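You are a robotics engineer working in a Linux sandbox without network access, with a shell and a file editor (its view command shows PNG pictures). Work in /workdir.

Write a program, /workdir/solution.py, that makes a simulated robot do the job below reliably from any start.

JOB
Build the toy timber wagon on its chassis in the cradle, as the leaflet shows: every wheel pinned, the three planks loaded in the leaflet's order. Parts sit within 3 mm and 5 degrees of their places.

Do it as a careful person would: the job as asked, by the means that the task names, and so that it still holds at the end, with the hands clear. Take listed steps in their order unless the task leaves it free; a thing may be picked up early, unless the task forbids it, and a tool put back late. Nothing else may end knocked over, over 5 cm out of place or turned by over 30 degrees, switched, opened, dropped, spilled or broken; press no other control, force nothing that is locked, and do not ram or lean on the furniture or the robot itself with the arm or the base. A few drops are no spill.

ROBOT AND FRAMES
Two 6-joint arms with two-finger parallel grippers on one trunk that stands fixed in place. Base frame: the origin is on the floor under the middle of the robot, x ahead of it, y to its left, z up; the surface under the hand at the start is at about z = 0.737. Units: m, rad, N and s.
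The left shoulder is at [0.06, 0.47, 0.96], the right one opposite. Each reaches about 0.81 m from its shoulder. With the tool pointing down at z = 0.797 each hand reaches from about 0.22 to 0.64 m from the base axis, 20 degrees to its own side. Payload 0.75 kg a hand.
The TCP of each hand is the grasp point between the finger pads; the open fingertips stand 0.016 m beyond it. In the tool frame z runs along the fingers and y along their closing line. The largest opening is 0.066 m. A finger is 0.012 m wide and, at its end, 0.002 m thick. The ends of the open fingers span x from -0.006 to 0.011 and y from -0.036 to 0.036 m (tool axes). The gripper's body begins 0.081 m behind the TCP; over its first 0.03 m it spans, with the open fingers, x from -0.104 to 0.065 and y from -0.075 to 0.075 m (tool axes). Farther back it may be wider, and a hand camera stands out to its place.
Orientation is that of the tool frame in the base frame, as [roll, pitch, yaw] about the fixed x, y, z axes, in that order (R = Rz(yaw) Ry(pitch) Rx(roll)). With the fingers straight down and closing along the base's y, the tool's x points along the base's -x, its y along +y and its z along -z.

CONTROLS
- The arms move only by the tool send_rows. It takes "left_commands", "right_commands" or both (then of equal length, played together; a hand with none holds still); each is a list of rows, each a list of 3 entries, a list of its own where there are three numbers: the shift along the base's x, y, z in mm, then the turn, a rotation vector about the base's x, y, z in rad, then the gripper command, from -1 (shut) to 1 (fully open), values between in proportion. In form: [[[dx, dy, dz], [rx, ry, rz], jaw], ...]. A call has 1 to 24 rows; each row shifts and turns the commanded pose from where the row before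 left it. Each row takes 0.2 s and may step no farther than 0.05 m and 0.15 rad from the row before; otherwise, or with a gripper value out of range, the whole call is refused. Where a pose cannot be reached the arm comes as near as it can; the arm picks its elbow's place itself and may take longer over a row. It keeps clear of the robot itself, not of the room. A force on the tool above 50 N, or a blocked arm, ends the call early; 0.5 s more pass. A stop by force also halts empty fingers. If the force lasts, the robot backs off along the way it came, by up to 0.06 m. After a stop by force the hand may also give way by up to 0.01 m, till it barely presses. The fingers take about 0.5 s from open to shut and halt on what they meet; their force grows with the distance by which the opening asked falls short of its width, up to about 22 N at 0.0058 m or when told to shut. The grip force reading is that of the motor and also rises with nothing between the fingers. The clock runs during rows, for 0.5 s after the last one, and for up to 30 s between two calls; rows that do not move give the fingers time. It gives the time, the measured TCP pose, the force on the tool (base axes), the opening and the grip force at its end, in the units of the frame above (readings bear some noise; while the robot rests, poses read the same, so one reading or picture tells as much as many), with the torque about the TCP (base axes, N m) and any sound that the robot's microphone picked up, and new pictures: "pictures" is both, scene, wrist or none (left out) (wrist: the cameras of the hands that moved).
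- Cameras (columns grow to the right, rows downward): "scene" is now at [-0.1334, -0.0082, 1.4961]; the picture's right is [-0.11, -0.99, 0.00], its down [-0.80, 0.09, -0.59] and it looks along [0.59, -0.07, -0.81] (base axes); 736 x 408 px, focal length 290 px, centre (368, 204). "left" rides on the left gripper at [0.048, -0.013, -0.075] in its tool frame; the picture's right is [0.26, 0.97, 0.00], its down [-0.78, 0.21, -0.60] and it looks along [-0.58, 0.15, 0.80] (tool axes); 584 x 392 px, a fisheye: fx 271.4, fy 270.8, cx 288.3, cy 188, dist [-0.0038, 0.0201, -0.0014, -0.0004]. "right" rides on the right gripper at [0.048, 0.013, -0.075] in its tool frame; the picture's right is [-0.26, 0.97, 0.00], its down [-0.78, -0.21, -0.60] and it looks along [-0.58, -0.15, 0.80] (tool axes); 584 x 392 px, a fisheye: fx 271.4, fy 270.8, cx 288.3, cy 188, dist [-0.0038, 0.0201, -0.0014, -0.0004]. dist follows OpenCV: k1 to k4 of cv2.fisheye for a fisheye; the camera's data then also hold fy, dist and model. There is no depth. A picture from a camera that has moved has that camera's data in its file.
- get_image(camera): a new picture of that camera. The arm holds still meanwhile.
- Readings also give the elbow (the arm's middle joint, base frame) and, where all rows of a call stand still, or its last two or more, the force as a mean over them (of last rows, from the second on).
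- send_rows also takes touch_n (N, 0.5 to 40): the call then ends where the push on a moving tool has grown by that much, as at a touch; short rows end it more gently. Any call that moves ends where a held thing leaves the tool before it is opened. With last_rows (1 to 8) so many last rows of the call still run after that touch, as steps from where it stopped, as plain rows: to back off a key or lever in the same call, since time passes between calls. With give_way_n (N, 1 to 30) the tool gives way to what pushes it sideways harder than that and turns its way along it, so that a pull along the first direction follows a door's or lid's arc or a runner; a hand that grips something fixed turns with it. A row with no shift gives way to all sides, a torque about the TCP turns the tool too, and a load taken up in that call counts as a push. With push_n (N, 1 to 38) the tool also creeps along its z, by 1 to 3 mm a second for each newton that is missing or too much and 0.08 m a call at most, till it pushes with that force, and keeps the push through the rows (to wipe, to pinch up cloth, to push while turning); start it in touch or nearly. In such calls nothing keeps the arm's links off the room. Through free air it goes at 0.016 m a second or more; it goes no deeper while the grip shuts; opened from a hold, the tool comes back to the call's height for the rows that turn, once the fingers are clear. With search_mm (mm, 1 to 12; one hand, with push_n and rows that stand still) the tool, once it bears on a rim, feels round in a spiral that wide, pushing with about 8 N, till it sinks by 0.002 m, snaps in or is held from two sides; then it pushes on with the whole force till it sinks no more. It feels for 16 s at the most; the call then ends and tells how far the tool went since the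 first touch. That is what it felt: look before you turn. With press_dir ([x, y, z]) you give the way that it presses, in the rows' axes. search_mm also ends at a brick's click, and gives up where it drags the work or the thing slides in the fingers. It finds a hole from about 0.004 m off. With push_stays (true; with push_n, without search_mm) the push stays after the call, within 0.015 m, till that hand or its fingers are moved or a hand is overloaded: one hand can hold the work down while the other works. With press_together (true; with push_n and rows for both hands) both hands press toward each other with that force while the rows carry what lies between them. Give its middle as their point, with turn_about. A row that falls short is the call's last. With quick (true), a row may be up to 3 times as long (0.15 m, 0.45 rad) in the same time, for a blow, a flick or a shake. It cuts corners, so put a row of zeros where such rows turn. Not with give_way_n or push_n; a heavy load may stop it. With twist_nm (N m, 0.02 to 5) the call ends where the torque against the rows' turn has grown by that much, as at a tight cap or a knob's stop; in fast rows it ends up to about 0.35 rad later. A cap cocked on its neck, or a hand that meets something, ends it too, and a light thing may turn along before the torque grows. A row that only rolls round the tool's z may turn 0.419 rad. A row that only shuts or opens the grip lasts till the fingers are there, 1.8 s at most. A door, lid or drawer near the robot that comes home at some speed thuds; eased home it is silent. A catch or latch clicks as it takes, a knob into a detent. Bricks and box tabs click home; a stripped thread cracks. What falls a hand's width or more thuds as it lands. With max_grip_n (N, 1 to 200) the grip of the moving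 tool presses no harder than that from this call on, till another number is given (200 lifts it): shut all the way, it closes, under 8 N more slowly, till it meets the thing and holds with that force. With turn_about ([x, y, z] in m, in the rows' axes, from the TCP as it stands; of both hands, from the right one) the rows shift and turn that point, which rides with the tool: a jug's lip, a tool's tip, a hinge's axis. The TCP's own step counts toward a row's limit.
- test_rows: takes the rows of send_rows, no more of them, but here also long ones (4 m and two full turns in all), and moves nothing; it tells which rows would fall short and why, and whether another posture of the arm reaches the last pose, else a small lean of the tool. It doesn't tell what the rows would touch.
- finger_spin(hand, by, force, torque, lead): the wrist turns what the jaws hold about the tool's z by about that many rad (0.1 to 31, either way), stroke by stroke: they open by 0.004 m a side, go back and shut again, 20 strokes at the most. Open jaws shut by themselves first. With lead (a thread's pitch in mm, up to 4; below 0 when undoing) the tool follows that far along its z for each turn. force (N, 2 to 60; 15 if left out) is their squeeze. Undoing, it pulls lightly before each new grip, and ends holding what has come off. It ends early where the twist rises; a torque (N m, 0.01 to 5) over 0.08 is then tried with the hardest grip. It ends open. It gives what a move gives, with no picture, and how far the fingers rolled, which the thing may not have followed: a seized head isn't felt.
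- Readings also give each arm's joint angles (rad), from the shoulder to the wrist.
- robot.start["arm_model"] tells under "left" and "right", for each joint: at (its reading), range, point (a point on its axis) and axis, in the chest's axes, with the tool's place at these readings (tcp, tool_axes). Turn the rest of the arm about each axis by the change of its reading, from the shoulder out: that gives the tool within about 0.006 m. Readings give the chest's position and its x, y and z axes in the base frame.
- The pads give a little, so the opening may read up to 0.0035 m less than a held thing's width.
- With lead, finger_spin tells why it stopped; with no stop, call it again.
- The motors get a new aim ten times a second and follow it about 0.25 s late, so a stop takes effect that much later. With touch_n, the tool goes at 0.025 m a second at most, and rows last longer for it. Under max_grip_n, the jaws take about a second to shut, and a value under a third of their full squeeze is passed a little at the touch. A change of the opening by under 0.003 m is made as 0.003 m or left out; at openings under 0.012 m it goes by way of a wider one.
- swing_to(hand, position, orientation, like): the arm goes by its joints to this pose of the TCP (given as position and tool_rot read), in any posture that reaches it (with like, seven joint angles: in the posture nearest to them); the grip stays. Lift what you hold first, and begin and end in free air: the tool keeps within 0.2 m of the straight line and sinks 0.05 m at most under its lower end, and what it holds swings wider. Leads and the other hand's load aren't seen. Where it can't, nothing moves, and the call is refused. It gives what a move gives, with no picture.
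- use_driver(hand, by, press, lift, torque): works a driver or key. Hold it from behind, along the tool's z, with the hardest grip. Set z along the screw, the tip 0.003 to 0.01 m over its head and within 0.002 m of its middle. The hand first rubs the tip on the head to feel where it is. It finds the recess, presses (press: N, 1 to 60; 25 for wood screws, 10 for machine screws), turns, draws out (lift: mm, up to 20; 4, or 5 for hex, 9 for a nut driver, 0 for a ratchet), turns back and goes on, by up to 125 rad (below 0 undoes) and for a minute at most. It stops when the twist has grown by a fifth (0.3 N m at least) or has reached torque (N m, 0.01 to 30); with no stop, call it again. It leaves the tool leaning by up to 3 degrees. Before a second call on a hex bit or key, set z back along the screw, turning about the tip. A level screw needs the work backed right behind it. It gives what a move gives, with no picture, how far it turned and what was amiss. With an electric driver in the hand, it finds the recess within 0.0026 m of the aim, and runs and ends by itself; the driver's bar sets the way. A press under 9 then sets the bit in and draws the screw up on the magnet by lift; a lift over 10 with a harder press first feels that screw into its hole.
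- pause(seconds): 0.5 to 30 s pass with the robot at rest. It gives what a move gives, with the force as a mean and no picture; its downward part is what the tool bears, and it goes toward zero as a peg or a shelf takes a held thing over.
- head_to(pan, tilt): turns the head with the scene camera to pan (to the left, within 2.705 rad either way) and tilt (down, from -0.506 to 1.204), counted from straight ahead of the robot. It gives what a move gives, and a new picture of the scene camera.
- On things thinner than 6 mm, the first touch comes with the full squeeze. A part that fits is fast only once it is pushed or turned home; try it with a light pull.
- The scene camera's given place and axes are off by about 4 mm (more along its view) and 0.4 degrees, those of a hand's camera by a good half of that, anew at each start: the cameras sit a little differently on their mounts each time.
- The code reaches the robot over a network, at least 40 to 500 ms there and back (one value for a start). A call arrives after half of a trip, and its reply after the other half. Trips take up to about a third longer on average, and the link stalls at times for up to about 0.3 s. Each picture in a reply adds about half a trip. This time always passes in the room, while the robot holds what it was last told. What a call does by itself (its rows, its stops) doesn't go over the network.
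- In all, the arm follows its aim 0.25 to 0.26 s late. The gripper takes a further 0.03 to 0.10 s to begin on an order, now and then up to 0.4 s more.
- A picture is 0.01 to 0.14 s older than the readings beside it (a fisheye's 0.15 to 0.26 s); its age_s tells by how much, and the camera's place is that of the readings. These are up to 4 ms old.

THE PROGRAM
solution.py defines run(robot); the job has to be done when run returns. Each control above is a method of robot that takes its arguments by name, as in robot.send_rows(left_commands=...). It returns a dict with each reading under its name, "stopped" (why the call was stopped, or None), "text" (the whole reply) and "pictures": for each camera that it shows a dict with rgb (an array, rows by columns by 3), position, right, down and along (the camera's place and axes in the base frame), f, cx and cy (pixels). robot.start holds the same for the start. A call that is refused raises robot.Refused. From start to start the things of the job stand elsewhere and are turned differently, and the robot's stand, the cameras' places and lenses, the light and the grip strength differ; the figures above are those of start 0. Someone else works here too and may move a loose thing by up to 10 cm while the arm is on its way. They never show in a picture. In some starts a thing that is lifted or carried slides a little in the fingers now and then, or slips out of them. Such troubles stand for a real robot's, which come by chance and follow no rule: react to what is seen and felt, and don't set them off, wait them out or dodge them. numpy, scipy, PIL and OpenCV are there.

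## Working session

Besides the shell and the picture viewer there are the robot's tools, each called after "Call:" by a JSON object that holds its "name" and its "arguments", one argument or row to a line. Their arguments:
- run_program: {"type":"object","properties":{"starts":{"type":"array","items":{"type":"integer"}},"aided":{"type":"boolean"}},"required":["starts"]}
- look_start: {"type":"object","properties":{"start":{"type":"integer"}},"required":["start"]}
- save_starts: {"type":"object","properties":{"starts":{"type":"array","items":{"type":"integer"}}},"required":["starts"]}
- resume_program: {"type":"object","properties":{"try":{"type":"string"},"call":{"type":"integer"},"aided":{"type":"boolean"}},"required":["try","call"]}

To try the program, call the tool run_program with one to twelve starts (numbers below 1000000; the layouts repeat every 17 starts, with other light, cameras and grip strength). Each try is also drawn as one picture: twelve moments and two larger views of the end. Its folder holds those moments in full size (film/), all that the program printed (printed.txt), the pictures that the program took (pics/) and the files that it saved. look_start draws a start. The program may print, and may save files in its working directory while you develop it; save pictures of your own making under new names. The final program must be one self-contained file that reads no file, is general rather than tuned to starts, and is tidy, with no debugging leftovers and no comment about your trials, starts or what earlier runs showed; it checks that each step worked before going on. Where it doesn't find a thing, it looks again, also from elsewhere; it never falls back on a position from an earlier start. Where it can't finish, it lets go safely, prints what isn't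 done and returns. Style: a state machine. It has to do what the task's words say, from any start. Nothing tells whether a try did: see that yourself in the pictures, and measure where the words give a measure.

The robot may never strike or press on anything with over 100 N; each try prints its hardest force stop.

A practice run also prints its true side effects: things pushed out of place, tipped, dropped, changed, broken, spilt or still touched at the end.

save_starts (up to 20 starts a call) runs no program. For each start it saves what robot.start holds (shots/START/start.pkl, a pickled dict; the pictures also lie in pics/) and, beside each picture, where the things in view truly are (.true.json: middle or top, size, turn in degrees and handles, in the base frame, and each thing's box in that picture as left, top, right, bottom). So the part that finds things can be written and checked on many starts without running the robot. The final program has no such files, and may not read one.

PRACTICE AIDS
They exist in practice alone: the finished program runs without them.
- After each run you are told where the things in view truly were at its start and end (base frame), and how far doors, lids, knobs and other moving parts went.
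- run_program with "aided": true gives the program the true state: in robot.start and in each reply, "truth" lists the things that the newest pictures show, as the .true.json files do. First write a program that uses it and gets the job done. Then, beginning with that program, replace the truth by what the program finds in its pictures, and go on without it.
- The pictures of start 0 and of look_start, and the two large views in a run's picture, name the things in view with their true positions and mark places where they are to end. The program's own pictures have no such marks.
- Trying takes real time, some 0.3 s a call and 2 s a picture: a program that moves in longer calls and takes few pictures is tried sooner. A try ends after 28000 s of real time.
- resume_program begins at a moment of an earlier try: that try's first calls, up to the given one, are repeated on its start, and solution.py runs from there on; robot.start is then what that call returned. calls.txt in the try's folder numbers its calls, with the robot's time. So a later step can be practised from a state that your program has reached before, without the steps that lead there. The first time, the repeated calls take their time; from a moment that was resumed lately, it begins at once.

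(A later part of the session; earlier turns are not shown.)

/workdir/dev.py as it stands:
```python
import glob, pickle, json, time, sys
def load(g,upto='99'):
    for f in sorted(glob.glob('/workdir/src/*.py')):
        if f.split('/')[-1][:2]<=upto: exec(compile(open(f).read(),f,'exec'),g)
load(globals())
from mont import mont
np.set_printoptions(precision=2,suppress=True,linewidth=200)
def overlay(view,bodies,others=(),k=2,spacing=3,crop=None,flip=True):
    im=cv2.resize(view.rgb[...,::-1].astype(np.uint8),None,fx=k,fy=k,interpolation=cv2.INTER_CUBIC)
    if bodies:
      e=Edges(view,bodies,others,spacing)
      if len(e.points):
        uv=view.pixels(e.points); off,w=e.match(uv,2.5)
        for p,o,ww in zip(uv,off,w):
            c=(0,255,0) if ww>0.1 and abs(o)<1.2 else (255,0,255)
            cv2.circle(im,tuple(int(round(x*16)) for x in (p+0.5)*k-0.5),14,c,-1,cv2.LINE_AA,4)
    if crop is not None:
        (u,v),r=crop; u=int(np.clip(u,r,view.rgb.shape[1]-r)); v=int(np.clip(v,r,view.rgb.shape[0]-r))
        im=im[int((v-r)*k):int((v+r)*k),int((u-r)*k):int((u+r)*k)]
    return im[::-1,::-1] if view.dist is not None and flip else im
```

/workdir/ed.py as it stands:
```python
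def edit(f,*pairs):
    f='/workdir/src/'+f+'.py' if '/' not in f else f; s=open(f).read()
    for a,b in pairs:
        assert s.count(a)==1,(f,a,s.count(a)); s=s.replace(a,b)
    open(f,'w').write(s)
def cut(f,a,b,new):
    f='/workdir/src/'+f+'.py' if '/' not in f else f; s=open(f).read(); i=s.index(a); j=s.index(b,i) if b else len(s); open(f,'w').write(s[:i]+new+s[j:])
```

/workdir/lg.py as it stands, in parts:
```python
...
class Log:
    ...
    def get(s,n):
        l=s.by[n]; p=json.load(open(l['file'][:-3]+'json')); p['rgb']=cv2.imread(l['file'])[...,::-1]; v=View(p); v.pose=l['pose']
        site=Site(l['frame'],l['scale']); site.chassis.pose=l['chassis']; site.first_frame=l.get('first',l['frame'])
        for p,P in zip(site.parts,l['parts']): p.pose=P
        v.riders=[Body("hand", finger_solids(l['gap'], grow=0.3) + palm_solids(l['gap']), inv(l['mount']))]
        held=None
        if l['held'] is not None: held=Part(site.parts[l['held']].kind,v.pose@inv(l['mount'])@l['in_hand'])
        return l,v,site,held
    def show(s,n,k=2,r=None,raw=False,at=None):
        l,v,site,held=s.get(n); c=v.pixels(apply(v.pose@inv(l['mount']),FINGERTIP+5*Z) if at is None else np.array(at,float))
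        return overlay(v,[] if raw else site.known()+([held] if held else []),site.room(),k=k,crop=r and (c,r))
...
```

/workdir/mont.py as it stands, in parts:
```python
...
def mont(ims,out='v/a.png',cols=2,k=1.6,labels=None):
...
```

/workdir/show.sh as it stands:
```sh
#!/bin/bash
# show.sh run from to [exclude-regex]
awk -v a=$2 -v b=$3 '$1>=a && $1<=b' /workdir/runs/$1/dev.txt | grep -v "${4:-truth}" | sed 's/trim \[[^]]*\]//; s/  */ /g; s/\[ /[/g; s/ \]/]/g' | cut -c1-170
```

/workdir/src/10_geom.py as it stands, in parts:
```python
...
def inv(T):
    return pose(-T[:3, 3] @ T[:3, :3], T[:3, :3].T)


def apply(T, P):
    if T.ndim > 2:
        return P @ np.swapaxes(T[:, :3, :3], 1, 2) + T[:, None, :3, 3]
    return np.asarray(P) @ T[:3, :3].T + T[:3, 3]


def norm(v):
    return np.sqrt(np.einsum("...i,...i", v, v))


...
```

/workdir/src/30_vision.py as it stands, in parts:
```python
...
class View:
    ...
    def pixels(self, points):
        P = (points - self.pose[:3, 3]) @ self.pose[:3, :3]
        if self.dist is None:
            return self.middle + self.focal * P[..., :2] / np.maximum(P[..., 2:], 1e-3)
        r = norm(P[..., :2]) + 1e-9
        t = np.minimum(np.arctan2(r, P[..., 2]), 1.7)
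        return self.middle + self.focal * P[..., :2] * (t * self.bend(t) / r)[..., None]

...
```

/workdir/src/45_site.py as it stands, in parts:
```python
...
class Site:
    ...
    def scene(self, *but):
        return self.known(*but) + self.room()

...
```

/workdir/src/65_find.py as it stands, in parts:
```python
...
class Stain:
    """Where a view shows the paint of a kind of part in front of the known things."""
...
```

```bash
cd /workdir
./show.sh 013_start6 128 158; ./show.sh 013_start6 188 206 "mv\|watch"; ./show.sh 013_start15 175 196 "mv\|watch"
```

```text
128 watch 0.93/495 0.95/89 0.95/89 fix [0.9 -0.5 -0.1] inhand [-0.7 0.1 -0.8 0.1 -0. -0.2] gap 34.5 F [-0.3 0.3 -2.2]
128 == put_aside clock 374 cpu 45 board [-15.5 -5.9 0.7]
130 mv 22 miss [-0.8 1.8 -0.4] F [-2.3 -3.1 1.1]
131 watch 0.91/580 0.92/87 0.95/88 fix [-0.2 -0.5 1.3] inhand [-0.7 0.1 -0.8 0.1 -0. -0.2] gap 34.5 F [-2.3 -3.1 1.1]
132 mv 5 miss [-1. -1.3 -0.5] F [-0.7 -0.7 1.1]
133 watch 0.90/508 0.94/89 0.92/86 fix [-0.4 -0.5 1.1] inhand [-0.7 0.1 -0.8 0.1 -0. -0.2] gap 34.5 F [-0.7 -0.7 1.1]
134 mv 4 miss [0.3 0.5 1.5] F [-2.3 -2.7 7.2]
136 mv 8 miss [-0.3 1.3 0.5] F [0.2 0.5 -1.8]
137 sight 0.91/633 0.94/103 fix [-0.3 -0.7 1.1] d [0.1 0.1 -0.7] [-2.2 -1.8 0.1] rel [5.7 -0.4 32.8] F [0.2 0.5 -1.8] true-seen [5.4 1.6 -0.1] tilt 90
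137 == choose clock 393 cpu 45 board [-15.5 -5.9 0.7]
137 == pick clock 393 cpu 46 board [-15.5 -5.9 0.7]
137 small wheel [-96.4 -197.8 29.] -> front right wheel right cost 0.87 grip 0 open 27 toolz [-0.3 -0. -10.]
138 mv 13 miss [3.2 1.7 1.4] F [-2. -1.8 0.1]
139 sight 0.85/483 0.90/180 fix [1.7 -0.4 -0.1] d [0.6 -0. -0.1] [-0. 0.4 -0.] rel [3.7 -1.2 33.4] F [-2. -1.8 0.1] true-seen [2.6 0.7 -0.7] tilt 90
140 mv 4 miss [0.1 0.4 0.3] F [0.5 0.9 1.]
141 sight 0.85/464 0.86/153 fix [1.9 -0.6 -0.] d [-0.6 0. 0.1] [0. -0.2 -0.1] rel [-0.2 -0.1 14.6] F [0.5 0.9 1.] true-seen [2.6 1. -0.6] tilt 90
142 mv 3 miss [-0.7 0.1 -0.3] F [0.6 0.1 0.8]
144 mv 6 miss [-0.6 -0.5 -1.9] F [0.3 0.3 -2.3]
145 watch 0.85/382 0.76/116 0.76/117 fix [1.9 -0.7 -0.2] inhand [-0.8 -0.2 -0.4 -0.2 -0.1 0.] gap 12.5 F [0.3 0.3 -2.3]
145 == carry clock 409 cpu 47 board [-15.4 -5.9 0.6]
147 mv 37 miss [-1.9 -0.8 -1.1] F [-0.9 -2.3 -0.1]
148 watch 0.89/808 0.84/126 0.82/108 fix [0.6 0.1 1.] inhand [-0.8 -0.2 -0.4 -0.2 -0.1 0.] gap 12.5 F [-0.9 -2.3 -0.1]
148 off [-2.3 22.1 51.6 0.9 0.6 -0.1] depth 44.9 0.88/408
148 == insert clock 419 cpu 48 board [-15.4 -5.9 0.6]
149 mv 5 miss [0.2 0.2 -0.5] F [-0.7 -2.6 1.2]
150 mv 12 miss [0.7 -3.6 -1.4] F [-3.3 -4.3 1.8]
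151 watch 0.83/488 0.81/114 0.81/107 fix [0.4 0.3 1.1] inhand [-0.8 -0.2 -0.4 -0.2 -0.1 0.] gap 12.5 F [-3.3 -4.3 1.8]
151 off [0.5 -0.5 40.1 -1.2 -0.5 0.1] depth 44.9 0.95/154
152 mv 11 miss [0.1 -0.3 -0.1] F [-1.4 -1.5 1.9]
153 watch 0.84/482 0.73/102 0.72/95 fix [0.1 0.2 1.] inhand [-0.8 -0.2 -0.4 -0.2 -0.1 0.] gap 12.5 F [-1.4 -1.5 1.9]
153 off [0.1 -0.4 33.4 0. -0.1 0.] depth 44.9 0.94/145
153 == press clock 431 cpu 49 board [-15.4 -5.9 0.6]
154 mv 15 miss [0.1 0.4 0.1] F [-0.8 -2.2 1.7]
155 watch 0.83/399 0.71/81 0.63/69 fix [-0.4 0.4 1.] inhand [-0.8 -0.2 -0.4 -0.2 -0.1 0.] gap 12.5 F [-0.8 -2.2 1.7]
155 off [-0.3 -0.3 -0.3 0.3 0.3 -0.2] depth 44.9 0.84/166
155 == release clock 437 cpu 49 board [-15.3 -6. 0.6]
157 mv 8 miss [-1. -0. 0.1] F [0.9 1.7 -1.9]
158 seat front right wheel 0.72/141 True [-0. -0. -0.1 -0.1 -0.2 -0.] True true-seen [5.2 1.7 -0.6] tilt 90
158 == choose clock 443 cpu 50 board [-15.3 -6. 0.6]
158 == pick clock 443 cpu 50 board [-15.3 -6. 0.6]
158 small wheel [-96.4 197.7 29.1] -> front left wheel left cost 0.75 grip 0 open 27 toolz [-0.3 -0. -10.]
190 == carry clock 522 cpu 55 board [-14.9 -6. 0.6]
192 off [-1.5 21.2 49. 0.1 -0.1 0.1] depth 44.9 0.92/242
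192 == insert clock 528 cpu 55 board [-14.9 -6. 0.6]
195 off [0.3 -0.6 36.3 0.1 -0. -0.4] depth 44.9 0.92/152
195 == press clock 535 cpu 55 board [-14.9 -6. 0.6]
197 off [-2.3 3. -0.4 0.3 -0.3 -0.2] depth 44.9 0.94/127
199 wagon x 1.4 0.70/59 0.72/127
199 off [-2. 2.4 -0.4 -0. -0.2 -0.2] depth 44.9 0.90/100
201 off [-1.7 2.4 -0.4 -0. -0.1 0.4] depth 44.9 0.90/106
203 off [-0.7 0.6 0.1 1.1 1.7 -0.2] depth 44.9 0.85/103
203 == release clock 554 cpu 58 board [-35.4 23.1 1.9]
206 seat rear right wheel 0.88/148 True [-0. -0.1 0.3 0.1 0. 0.] True true-seen [2.1 2.2 -1.2] tilt 90
206 == choose clock 561 cpu 58 board [-35.4 23.3 1.9]
206 == pick clock 561 cpu 59 board [-35.4 23.3 1.9]
206 large wheel [0. 197.7 36.6] -> rear left wheel left cost 0.12 grip 0 open 27 toolz [-0.3 -0. -10.]
175 == carry clock 469 cpu 53 board [-143.1 58.1 -0.3]
177 off [-0.7 -22.6 53.1 0.6 -0. -0.3] depth 45.9 0.98/278
177 == insert clock 474 cpu 53 board [-143.1 58.1 -0.3]
180 off [0.3 0.4 44. 0.4 -1.6 0.2] depth 45.9 0.95/202
182 off [0.1 0.2 43. 1. -0.7 0.5] depth 45.9 0.95/196
185 off [-0. 0.2 42.9 0.3 -0.9 0.4] depth 45.9 0.95/203
187 off [0.5 0.5 42.4 1. -0.6 0.3] depth 45.9 0.94/219
191 off [-0.9 -0.7 37.4 -0.2 -0.6 -0.] depth 45.9 0.96/196
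191 == press clock 500 cpu 55 board [-143.1 58.1 -0.3]
193 off [-0.3 -0.5 -0.1 -0.1 0.2 0.4] depth 45.9 0.90/138
193 == release clock 506 cpu 56 board [-143.1 58.1 -0.3]
196 seat rear left wheel 0.87/143 True [-0. 0.1 -0.3 0. -0.1 -0.] True true-seen [-0.7 -2.8 0.3] tilt 90
196 == choose clock 512 cpu 56 board [-143.1 58.1 -0.3]
196 == pick clock 512 cpu 57 board [-143.1 58.1 -0.3]
196 linchpin [-160.7 -175.7 5.6] -> rear right linchpin right cost 1.04 grip 4 open 24 toolz [5.5 1.5 -8.2]
```

```bash
cd /workdir && ./show.sh 013_start15 366 395 "mv"; python3 lg.py 013_start15 4 1.6 110 369r 369 371 375 377r 377 382 392
```

```text
366 seat front bolster 0.98/272 True [-0.2 -0.2 0.5 -0.8 -0.1 0.] True true-seen [-1. -1.1 0.1] tilt 0
366 == choose clock 901 cpu 88 board [-143.4 58.2 -0.3]
366 == pick clock 901 cpu 89 board [-143.4 58.2 -0.3]
366 stake [-69.1 -335.8 40.4] -> rear left stake right cost 1.59 grip 10 open 23 toolz [3. 9.2 -2.5]
369 sight 0.89/653 0.84/58 fix [-0.3 -0.9 0.1] d [-0.1 -0.4 -0.2] [0.2 -0.3 0.2] rel [-44.4 1.1 13.5] F [-1.6 0.8 1.8] true-seen [-1.8 -1.1 1.1] tilt 0
371 sight 0.88/609 0.83/51 fix [0. -1. 0.1] d [-0.1 -0.1 -0.] [0.1 -0.2 0.2] rel [-28.4 0.5 6.6] F [-0.7 -0. 2.5] true-seen [-1.9 -0.9 0.9] tilt 0
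375 watch 0.89/577 0.85/31 0.84/29 fix [-0.3 -0.9 0.1] inhand [-0.5 -0. -0. 0. -0.1 0.1] gap 8.3 F [0.8 -0.7 -2.6]
375 == carry clock 923 cpu 90 board [-143.4 58.2 -0.3]
378 watch 0.79/190 0.88/52 0.91/55 fix [1.5 -0.8 -0.9] inhand [-0.5 -0. -0. 0. -0.1 0.1] gap 8.3 F [-3.6 -2.8 1.2]
378 off [0.9 0.5 41.1 0.1 0.4 0.5] depth 14.8 1.00/25
378 == insert clock 934 cpu 91 board [-143.5 58.2 -0.3]
381 watch 0.83/304 0.79/47 0.82/49 fix [2. 1.2 -4.1] inhand [-0.5 -0. -0. 0. -0.1 0.1] gap 8.3 F [-1. -1.1 1.4]
381 off [0.7 3.1 6.1 0.5 0.5 0.1] depth 14.8 0.83/12
384 watch 0.82/295 0.77/48 0.76/47 fix [2. 1.4 -5.2] inhand [-0.5 -0. -0. 0. -0.1 0.1] gap 8.3 F [-3.6 -3.6 3.5]
384 off [1.2 0.9 10.6 0.4 -0.2 0.3] depth 14.8 0.87/16
384 == press clock 946 cpu 92 board [-143.8 58.1 -0.3]
386 watch 0.82/281 0.89/57 0.88/56 fix [1.5 1.1 -4.9] inhand [-0.5 -0. -0. 0. -0.1 0.1] gap 8.3 F [-1.2 -1.6 5.3]
386 off [2.2 2.9 10.9 1.1 -0.7 0.1] depth 14.8 0.83/14
388 watch 0.81/282 0.87/57 0.89/58 fix [2. 1.4 -4.5] inhand [-0.5 -0. -0. 0. -0.1 0.1] gap 8.6 F [-1.5 -0.5 8.3]
388 off [1.7 3. 11. 1.1 -0.4 0.3] depth 14.8 0.83/19
390 watch 0.81/288 0.90/60 0.88/59 fix [-0.4 1.2 -5.2] inhand [-0.5 -0. -0. 0. -0.1 0.1] gap 8.6 F [-2.1 -2.1 12.7]
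390 off [0.8 1.5 8.5 1.4 -0.4 -0.4] depth 14.8 0.88/28
392 watch 0.80/282 0.95/63 0.94/62 fix [-0.6 1. -4.9] inhand [-0.5 -0. -0. 0. -0.1 0.1] gap 8.6 F [1.4 1.8 15.2]
392 off [2. 2.3 10.1 1.1 -0.2 -0.] depth 14.8 0.85/17
392 == release clock 965 cpu 95 board [-143.8 57.8 -0.3]
393 !! ['heard: thud'] {'stopped': None, 'heard': 'thud'}
395 wagon x 0.9 0.90/178 0.71/347
395 seat rear left stake 0.14/14 False [1.2 1.7 10.1 1.1 -0.2 -0.] False true-seen [20.8 77.7 -106.1] tilt 90Traceback (most recent call last):
  File "/workdir/lg.py", line 23, in <module>
    mont([g.show(int(n.rstrip('r')),float(sys.argv[3]),int(sys.argv[4]) or None,n.endswith('r')) for n in N],cols=int(sys.argv[2]),k=1,labels=N)
          ~~~~~~^^^^^^^^^^^^^^^^^^^^^^^^^^^^^^^^^^^^^^^^^^^^^^^^^^^^^^^^^^^^^^^^^^^^^^^^^^^^^^^^
  File "/workdir/lg.py", line 18, in show
    l,v,site,held=s.get(n); c=v.pixels(apply(v.pose@inv(l['mount']),FINGERTIP+5*Z) if at is None else np.array(at,float))
                  ~~~~~^^^
  File "/workdir/lg.py", line 10, in get
    l=s.by[n]; p=json.load(open(l['file'][:-3]+'json')); p['rgb']=cv2.imread(l['file'])[...,::-1]; v=View(p); v.pose=l['pose']
      ~~~~^^^
KeyError: 377
```

```bash
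cd /workdir && python3 - <<'E'
from lg import *
a=Log('013_start15'); b=Log('013_start6')
mont([a.show(378,1.2),a.show(384,1.2),b.show(197,1.2),b.show(412,1.2)],cols=2,k=1,labels=['378','384','6:197','6:412'])
E
./show.sh 013_start6 195 203;  ./show.sh 013_start6 407 416
```

```text
195 watch 0.73/228 0.92/121 0.94/131 fix [0.8 1.3 0.2] inhand [-0.2 -0.2 0.4 0. -0.2 0.1] gap 12.8 F [-2.5 -3.6 1.1]
195 off [0.3 -0.6 36.3 0.1 -0. -0.4] depth 44.9 0.92/152
195 == press clock 535 cpu 55 board [-14.9 -6. 0.6]
196 mv 16 miss [-0.9 -0.3 -0.2] F [-2.8 -4.8 -0.5]
197 watch 0.81/237 0.66/87 0.77/101 fix [0.6 1. 0.6] inhand [-0.2 0.3 -3.7 0.3 -0.1 0.6] gap 12.8 F [-2.8 -4.8 -0.5]
197 off [-2.3 3. -0.4 0.3 -0.3 -0.2] depth 44.9 0.94/127
198 mv 9 miss [-1. 0.7 2.5] F [-0.1 -0.6 -0.3]
199 watch 0.69/188 0.77/97 0.78/96 fix [0.2 1. 0.5] inhand [-0.2 0.3 -3.7 0.3 -0.1 0.6] gap 12.8 F [-0.1 -0.6 -0.3]
199 wagon x 1.4 0.70/59 0.72/127
199 off [-2. 2.4 -0.4 -0. -0.2 -0.2] depth 44.9 0.90/100
200 mv 9 miss [-0.8 1.2 2.1] F [5.6 0.2 -0.3]
201 watch 0.75/204 0.68/86 0.76/91 0.76/92 0.73/91 0.76/91 0.35/43 0.39/52 0.75/91 fix [-0.4 0.1 0.5] inhand [-0.2 0.3 -3.7 0.3 -0.1 0.6] gap 12.8 F [5.6 0.2 -0.3]
201 off [-1.7 2.4 -0.4 -0. -0.1 0.4] depth 44.9 0.90/106
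202 mv 9 miss [-23. 31.6 3.] F [1.5 -2.9 -1.7]
203 watch 0.11/28 0.34/90 0.41/108 0.34/89 0.56/150 0.58/75 0.64/83 0.80/99 fix [2. -2. -0.7] inhand [-0.2 0.1 -0.9 0.3 0.1 0.3] gap 12.8 F [1.5 -2.9 -1.7]
203 off [-0.7 0.6 0.1 1.1 1.7 -0.2] depth 44.9 0.85/103
203 == release clock 554 cpu 58 board [-35.4 23.1 1.9]
407 seat front bolster 0.91/295 True [-0.2 -0.7 -0.4 -2. -0.1 0.5] True true-seen [4.3 0.7 0.3] tilt 0
407 == choose clock 1078 cpu 96 board [-35.2 28. 2.]
407 == pick clock 1078 cpu 102 board [-35.2 28. 2.]
407 stake [-67.5 -327.2 39.5] -> rear left stake right cost 2.41 grip 10 open 23 toolz [9.6 0. -2.7]
409 mv 27 miss [1.1 0.3 0.6] F [1.4 -0.8 0.5]
411 mv 33 miss [-1.1 -0. -1.5] F [-0.6 -0.7 1.1]
412 ## SETBACK the stake is not where it was
412 == recover clock 1104 cpu 103 board [-35.2 28. 2.]
412 == choose clock 1104 cpu 103 board [-35.2 28. 2.]
412 == search clock 1104 cpu 103 board [-35.2 28. 2.]
414 mv 25 miss [-0.8 -0.3 -0.8] F [-2.4 0. 0.1]
415 look_at [-67.5 -327.2 0.] 0.86/308
415 ident stake 1 0.42 [-55.3 -325.6 50.] tilt 36 true-seen [-6.8 -1.6 -10.7] tilt 0
416 mv 6 miss [-0.5 0.6 0.4] F [-2.5 -0.7 0.2]
```

View /workdir/v/a.png

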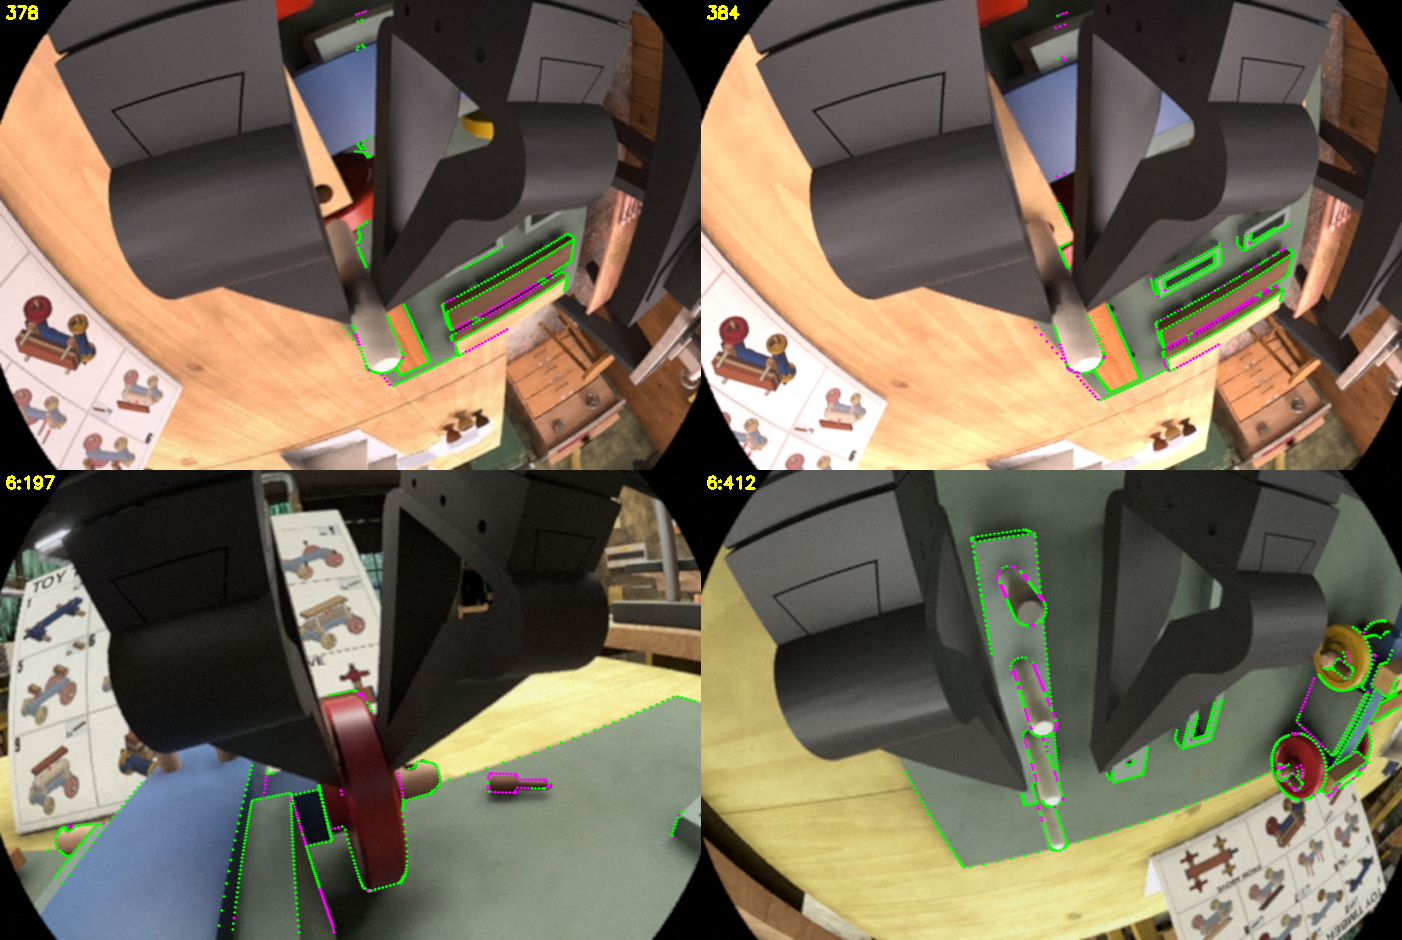

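```bash
cd /workdir && cat > t24.py <<'E'
from lg import *
ims=[]
for d,n0,n1 in (('013_start6',652,865),('013_start15',419,640)):
    g=Log(d); C=[]
    for l in g.L:
        if n0<l['n']<n1:
            for t in l['truth']:
                if 'stake' in t['name'] and t['tilt']>45:
                    p=apply(inv(l['frame']),np.array(t['centre'])*1000); C.append((norm(p-l['pose'][:3,3]),l['n'],p))
    C.sort(key=first); print([(round(c[0]),c[1]) for c in C])
    for _,n,p in C[:1]+C[1::max(1,len(C)//8)][:5]:
        l,v,site,_=g.get(n); s=Stain(v,site.scene(),site.parts[-5].kind)
        v=copy.copy(v); ims.append(overlay(v,[],k=2,crop=(v.pixels(p),60)))
        v.rgb=v.rgb*(0.5+0.5*s.telling[...,None]); v.rgb[s.like>0.5]=(255,0,255); ims.append(overlay(v,[],k=2,crop=(v.pixels(p),60)))
mont(ims,cols=6,k=1)
E
python3 t24.py; ./show.sh 013_start6 636 652; ./show.sh 013_start6 652 865 | grep ident | head -20
```

```text
[(161, 661), (165, 663), (170, 772), (172, 770), (184, 752), (194, 723), (196, 711), (212, 676), (224, 697), (236, 655), (236, 709), (237, 707), (242, 721), (245, 687), (248, 733), (248, 792), (254, 665), (255, 737), (257, 670), (258, 787), (259, 659), (267, 728), (268, 742), (274, 783), (279, 705), (281, 695), (282, 685), (287, 717), (291, 672), (294, 713), (296, 744), (300, 777), (305, 789), (306, 735), (308, 768), (312, 730), (316, 802), (320, 681), (320, 657), (324, 785), (335, 820), (349, 690), (351, 754), (359, 797), (369, 757), (370, 700), (377, 795), (380, 811), (380, 759), (381, 830), (383, 763), (385, 818), (391, 836), (399, 746), (399, 779), (404, 692), (407, 740), (408, 816), (411, 825), (412, 807), (419, 799), (420, 702), (426, 765), (431, 761), (438, 813), (440, 748), (442, 809), (453, 823), (455, 833), (464, 781), (479, 827), (487, 805), (532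, 845), (539, 851), (545, 839), (547, 855), (556, 841), (606, 859), (608, 861), (612, 857), (617, 847), (621, 853), (622, 843), (689, 863), (689, 849)]
[(161, 445), (162, 447), (184, 439), (188, 441), (214, 437), (234, 443), (236, 421), (240, 485), (258, 431), (268, 499), (270, 497), (275, 559), (283, 613), (283, 501), (283, 561), (284, 435), (297, 563), (299, 615), (303, 453), (304, 426), (305, 565), (305, 451), (309, 461), (310, 449), (312, 455), (317, 467), (320, 465), (320, 433), (321, 469), (333, 567), (334, 459), (334, 480), (343, 457), (345, 463), (348, 503), (353, 557), (359, 539), (360, 555), (362, 478), (364, 474), (369, 537), (369, 476), (374, 471), (388, 493), (397, 569), (398, 505), (405, 510), (405, 605), (408, 597), (410, 489), (413, 623), (418, 491), (420, 535), (429, 575), (436, 571), (436, 542), (440, 609), (441, 532), (446, 528), (455, 607), (456, 603), (457, 553), (460, 625), (468, 507), (478, 526), (478, 530), (486, 548), (489, 546), (489, 550), (491, 577), (499, 573), (500, 595), (500, 611), (503, 544), (506, 516), (511, 520), (514, 524), (517, 590), (525, 518), (535, 621), (544, 514), (554, 522), (565, 592), (578, 580), (600, 584), (604, 588), (605, 618), (606, 638), (609, 632), (640, 628), (647, 600), (662, 582), (667, 636), (671, 586), (672, 630), (696, 634)]
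636 mv 33 miss [-1. 0.3 -1.2] F [-2.1 -3.4 -0.3]
637 watch 0.92/895 0.51/19 0.35/24 0.30/20 0.30/24 0.26/17 0.51/19 0.65/26 0.41/43 fix [-0.5 -0.1 1.2] inhand [-2.3 0. 3.4 0.3 -7.5 -0.] gap 8.4 F [-2.1 -3.4 -0.3]
637 off [4. 5.7 40.1 5. -4.4 0.1] depth 14.5 0.89/675
637 == insert clock 1731 cpu 189 board [-35.2 28. 2.]
638 mv 5 miss [-2.1 0.4 -0.9] F [-3.9 -4.5 -0.2]
639 mv 1 miss [1.2 -0.8 0.3] F [-4.1 -4.3 -0.7]
640 mv 1 miss [0.8 0.7 -0.8] F [-2.6 -5.3 -0.7]
641 mv 11 miss [-0.7 0.7 2.2] F [-0.7 -1.7 2.2]
642 watch 0.83/816 0.48/18 0.80/52 fix [-0.5 -0. 1.4] inhand [-2.6 -0.2 0.5 0.5 0.7 -0.1] gap 8.4 F [-0.7 -1.7 2.2]
642 off [-4.8 -4.5 13.8 -5.9 5.1 0.1] depth 14.5 0.76/626
643 mv 5 miss [-1.1 -0.5 1.9] F [3.1 3.6 -1.3]
644 mv 1 miss [-0.1 -0.9 0.3] F [-1.5 -2.8 0.5]
645 mv 11 miss [0.9 1.7 0.4] F [-3.4 -4.6 -0.1]
646 watch 0.80/783 0.40/12 0.34/10 0.39/16 0.52/18 0.25/9 0.51/19 0.45/19 0.29/11 fix [-0.4 0.2 1.4] inhand [-4.9 -0.2 -1.7 0.9 -13.6 -0.] gap 8.4 F [-3.4 -4.6 -0.1]
646 off [9.3 11. 13.8 10.6 -10. -0.] depth 14.5 0.74/601
646 ## SETBACK the right arm cannot go straight there
646 == recover clock 1749 cpu 191 board [-35.2 28. 2.]
647 mv 2 miss [0.6 -0.3 -2.8] F [1. -1.3 -2.]
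647 == carry clock 1752 cpu 191 board [-35.2 28. 2.]
647 == put_aside clock 1752 cpu 191 board [-35.2 28. 2.]
647 == lay_down clock 1752 cpu 192 board [-35.2 28. 2.]
649 mv 31 miss [0.9 -0.7 -0.3] F [-1.7 -2.8 -0.1]
650 mv 10 miss [2.2 0.3 0.8] F [0.3 -0.2 -0.9]
652 mv 8 miss [-1.1 1.3 -0.1] F [-0. 0.6 -1.5]
652 == choose clock 1769 cpu 192 board [-35.2 28. 2.]
652 == search clock 1769 cpu 192 board [-35.2 28. 2.]
655 ident stake 1 0.48 [-112.5 -131.6 4.8] tilt 90 true-seen [5.4 0.3 0.5] tilt 90
655 ident stake 1 0.49 [-19.8 -378.8 19.5] tilt 54 true-seen [-41.4 51.4 19.7] tilt 0
663 ident stake 2 0.52 [-113.1 -131.6 5.9] tilt 88 true-seen [6. 0.2 -0.6] tilt 90
665 ident stake 1 0.48 [-112.4 -131.9 4.8] tilt 89 true-seen [5.3 0.5 0.5] tilt 90
665 ident stake 1 0.59 [-81.4 8.3 55.7] tilt 53 true-seen [-25.7 -139.7 -50.4] tilt 90
665 ident stake 1 0.69 [-80.8 5.1 58.3] tilt 55 true-seen [-26.3 -136.5 -53.] tilt 90
676 ident stake 1 0.81 [-112.7 -131.4 4.9] tilt 89 true-seen [5.7 0. 0.4] tilt 90
681 ident stake 1 0.52 [-50.5 191.8 34.8] tilt 48 true-seen [148.9 -163.5 64.5] tilt 0
681 ident stake 1 0.44 [-112.5 -132.6 4.7] tilt 89 true-seen [5.4 1.2 0.6] tilt 90
681 ident stake 1 0.55 [-5.7 182.6 16.3] tilt 89 true-seen [104.2 -154.3 83.] tilt 0
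681 ident stake 1 0.45 [-47.5 -236.5 39.2] tilt 112 true-seen [-15.4 -88.7 0.1] tilt 7
681 ident stake 1 0.43 [-34.3 -258.1 28.1] tilt 89 true-seen [-28.5 -67.1 11.2] tilt 7
681 ident stake 1 0.60 [-116.1 -299. 36.4] tilt 108 true-seen [53.2 -26.1 2.9] tilt 7
681 ident stake 1 0.48 [-100.9 -294.7 38.5] tilt 66 true-seen [38.1 -30.5 0.8] tilt 7
681 ident stake 1 0.52 [-29.3 -317.6 27.9] tilt 89 true-seen [-33.6 -7.5 11.4] tilt 7
713 ident stake 1 0.44 [-112.4 -130.8 4.7] tilt 90 true-seen [5.4 -0.6 0.5] tilt 90
717 ident stake 1 0.50 [-0.3 182. 16.3] tilt 89 true-seen [98.7 -153.7 83.] tilt 0
717 ident stake 1 0.49 [-1.6 28.5 66.4] tilt 105 true-seen [100. -0.3 32.9] tilt 0
717 ident stake 1 0.54 [17.2 -233.6 40.7] tilt 60 true-seen [-80. -91.5 -1.4] tilt 7
733 ident stake 1 0.72 [-66. -331.2 51.3] tilt 29 true-seen [3.2 6.1 -12.] tilt 7
```

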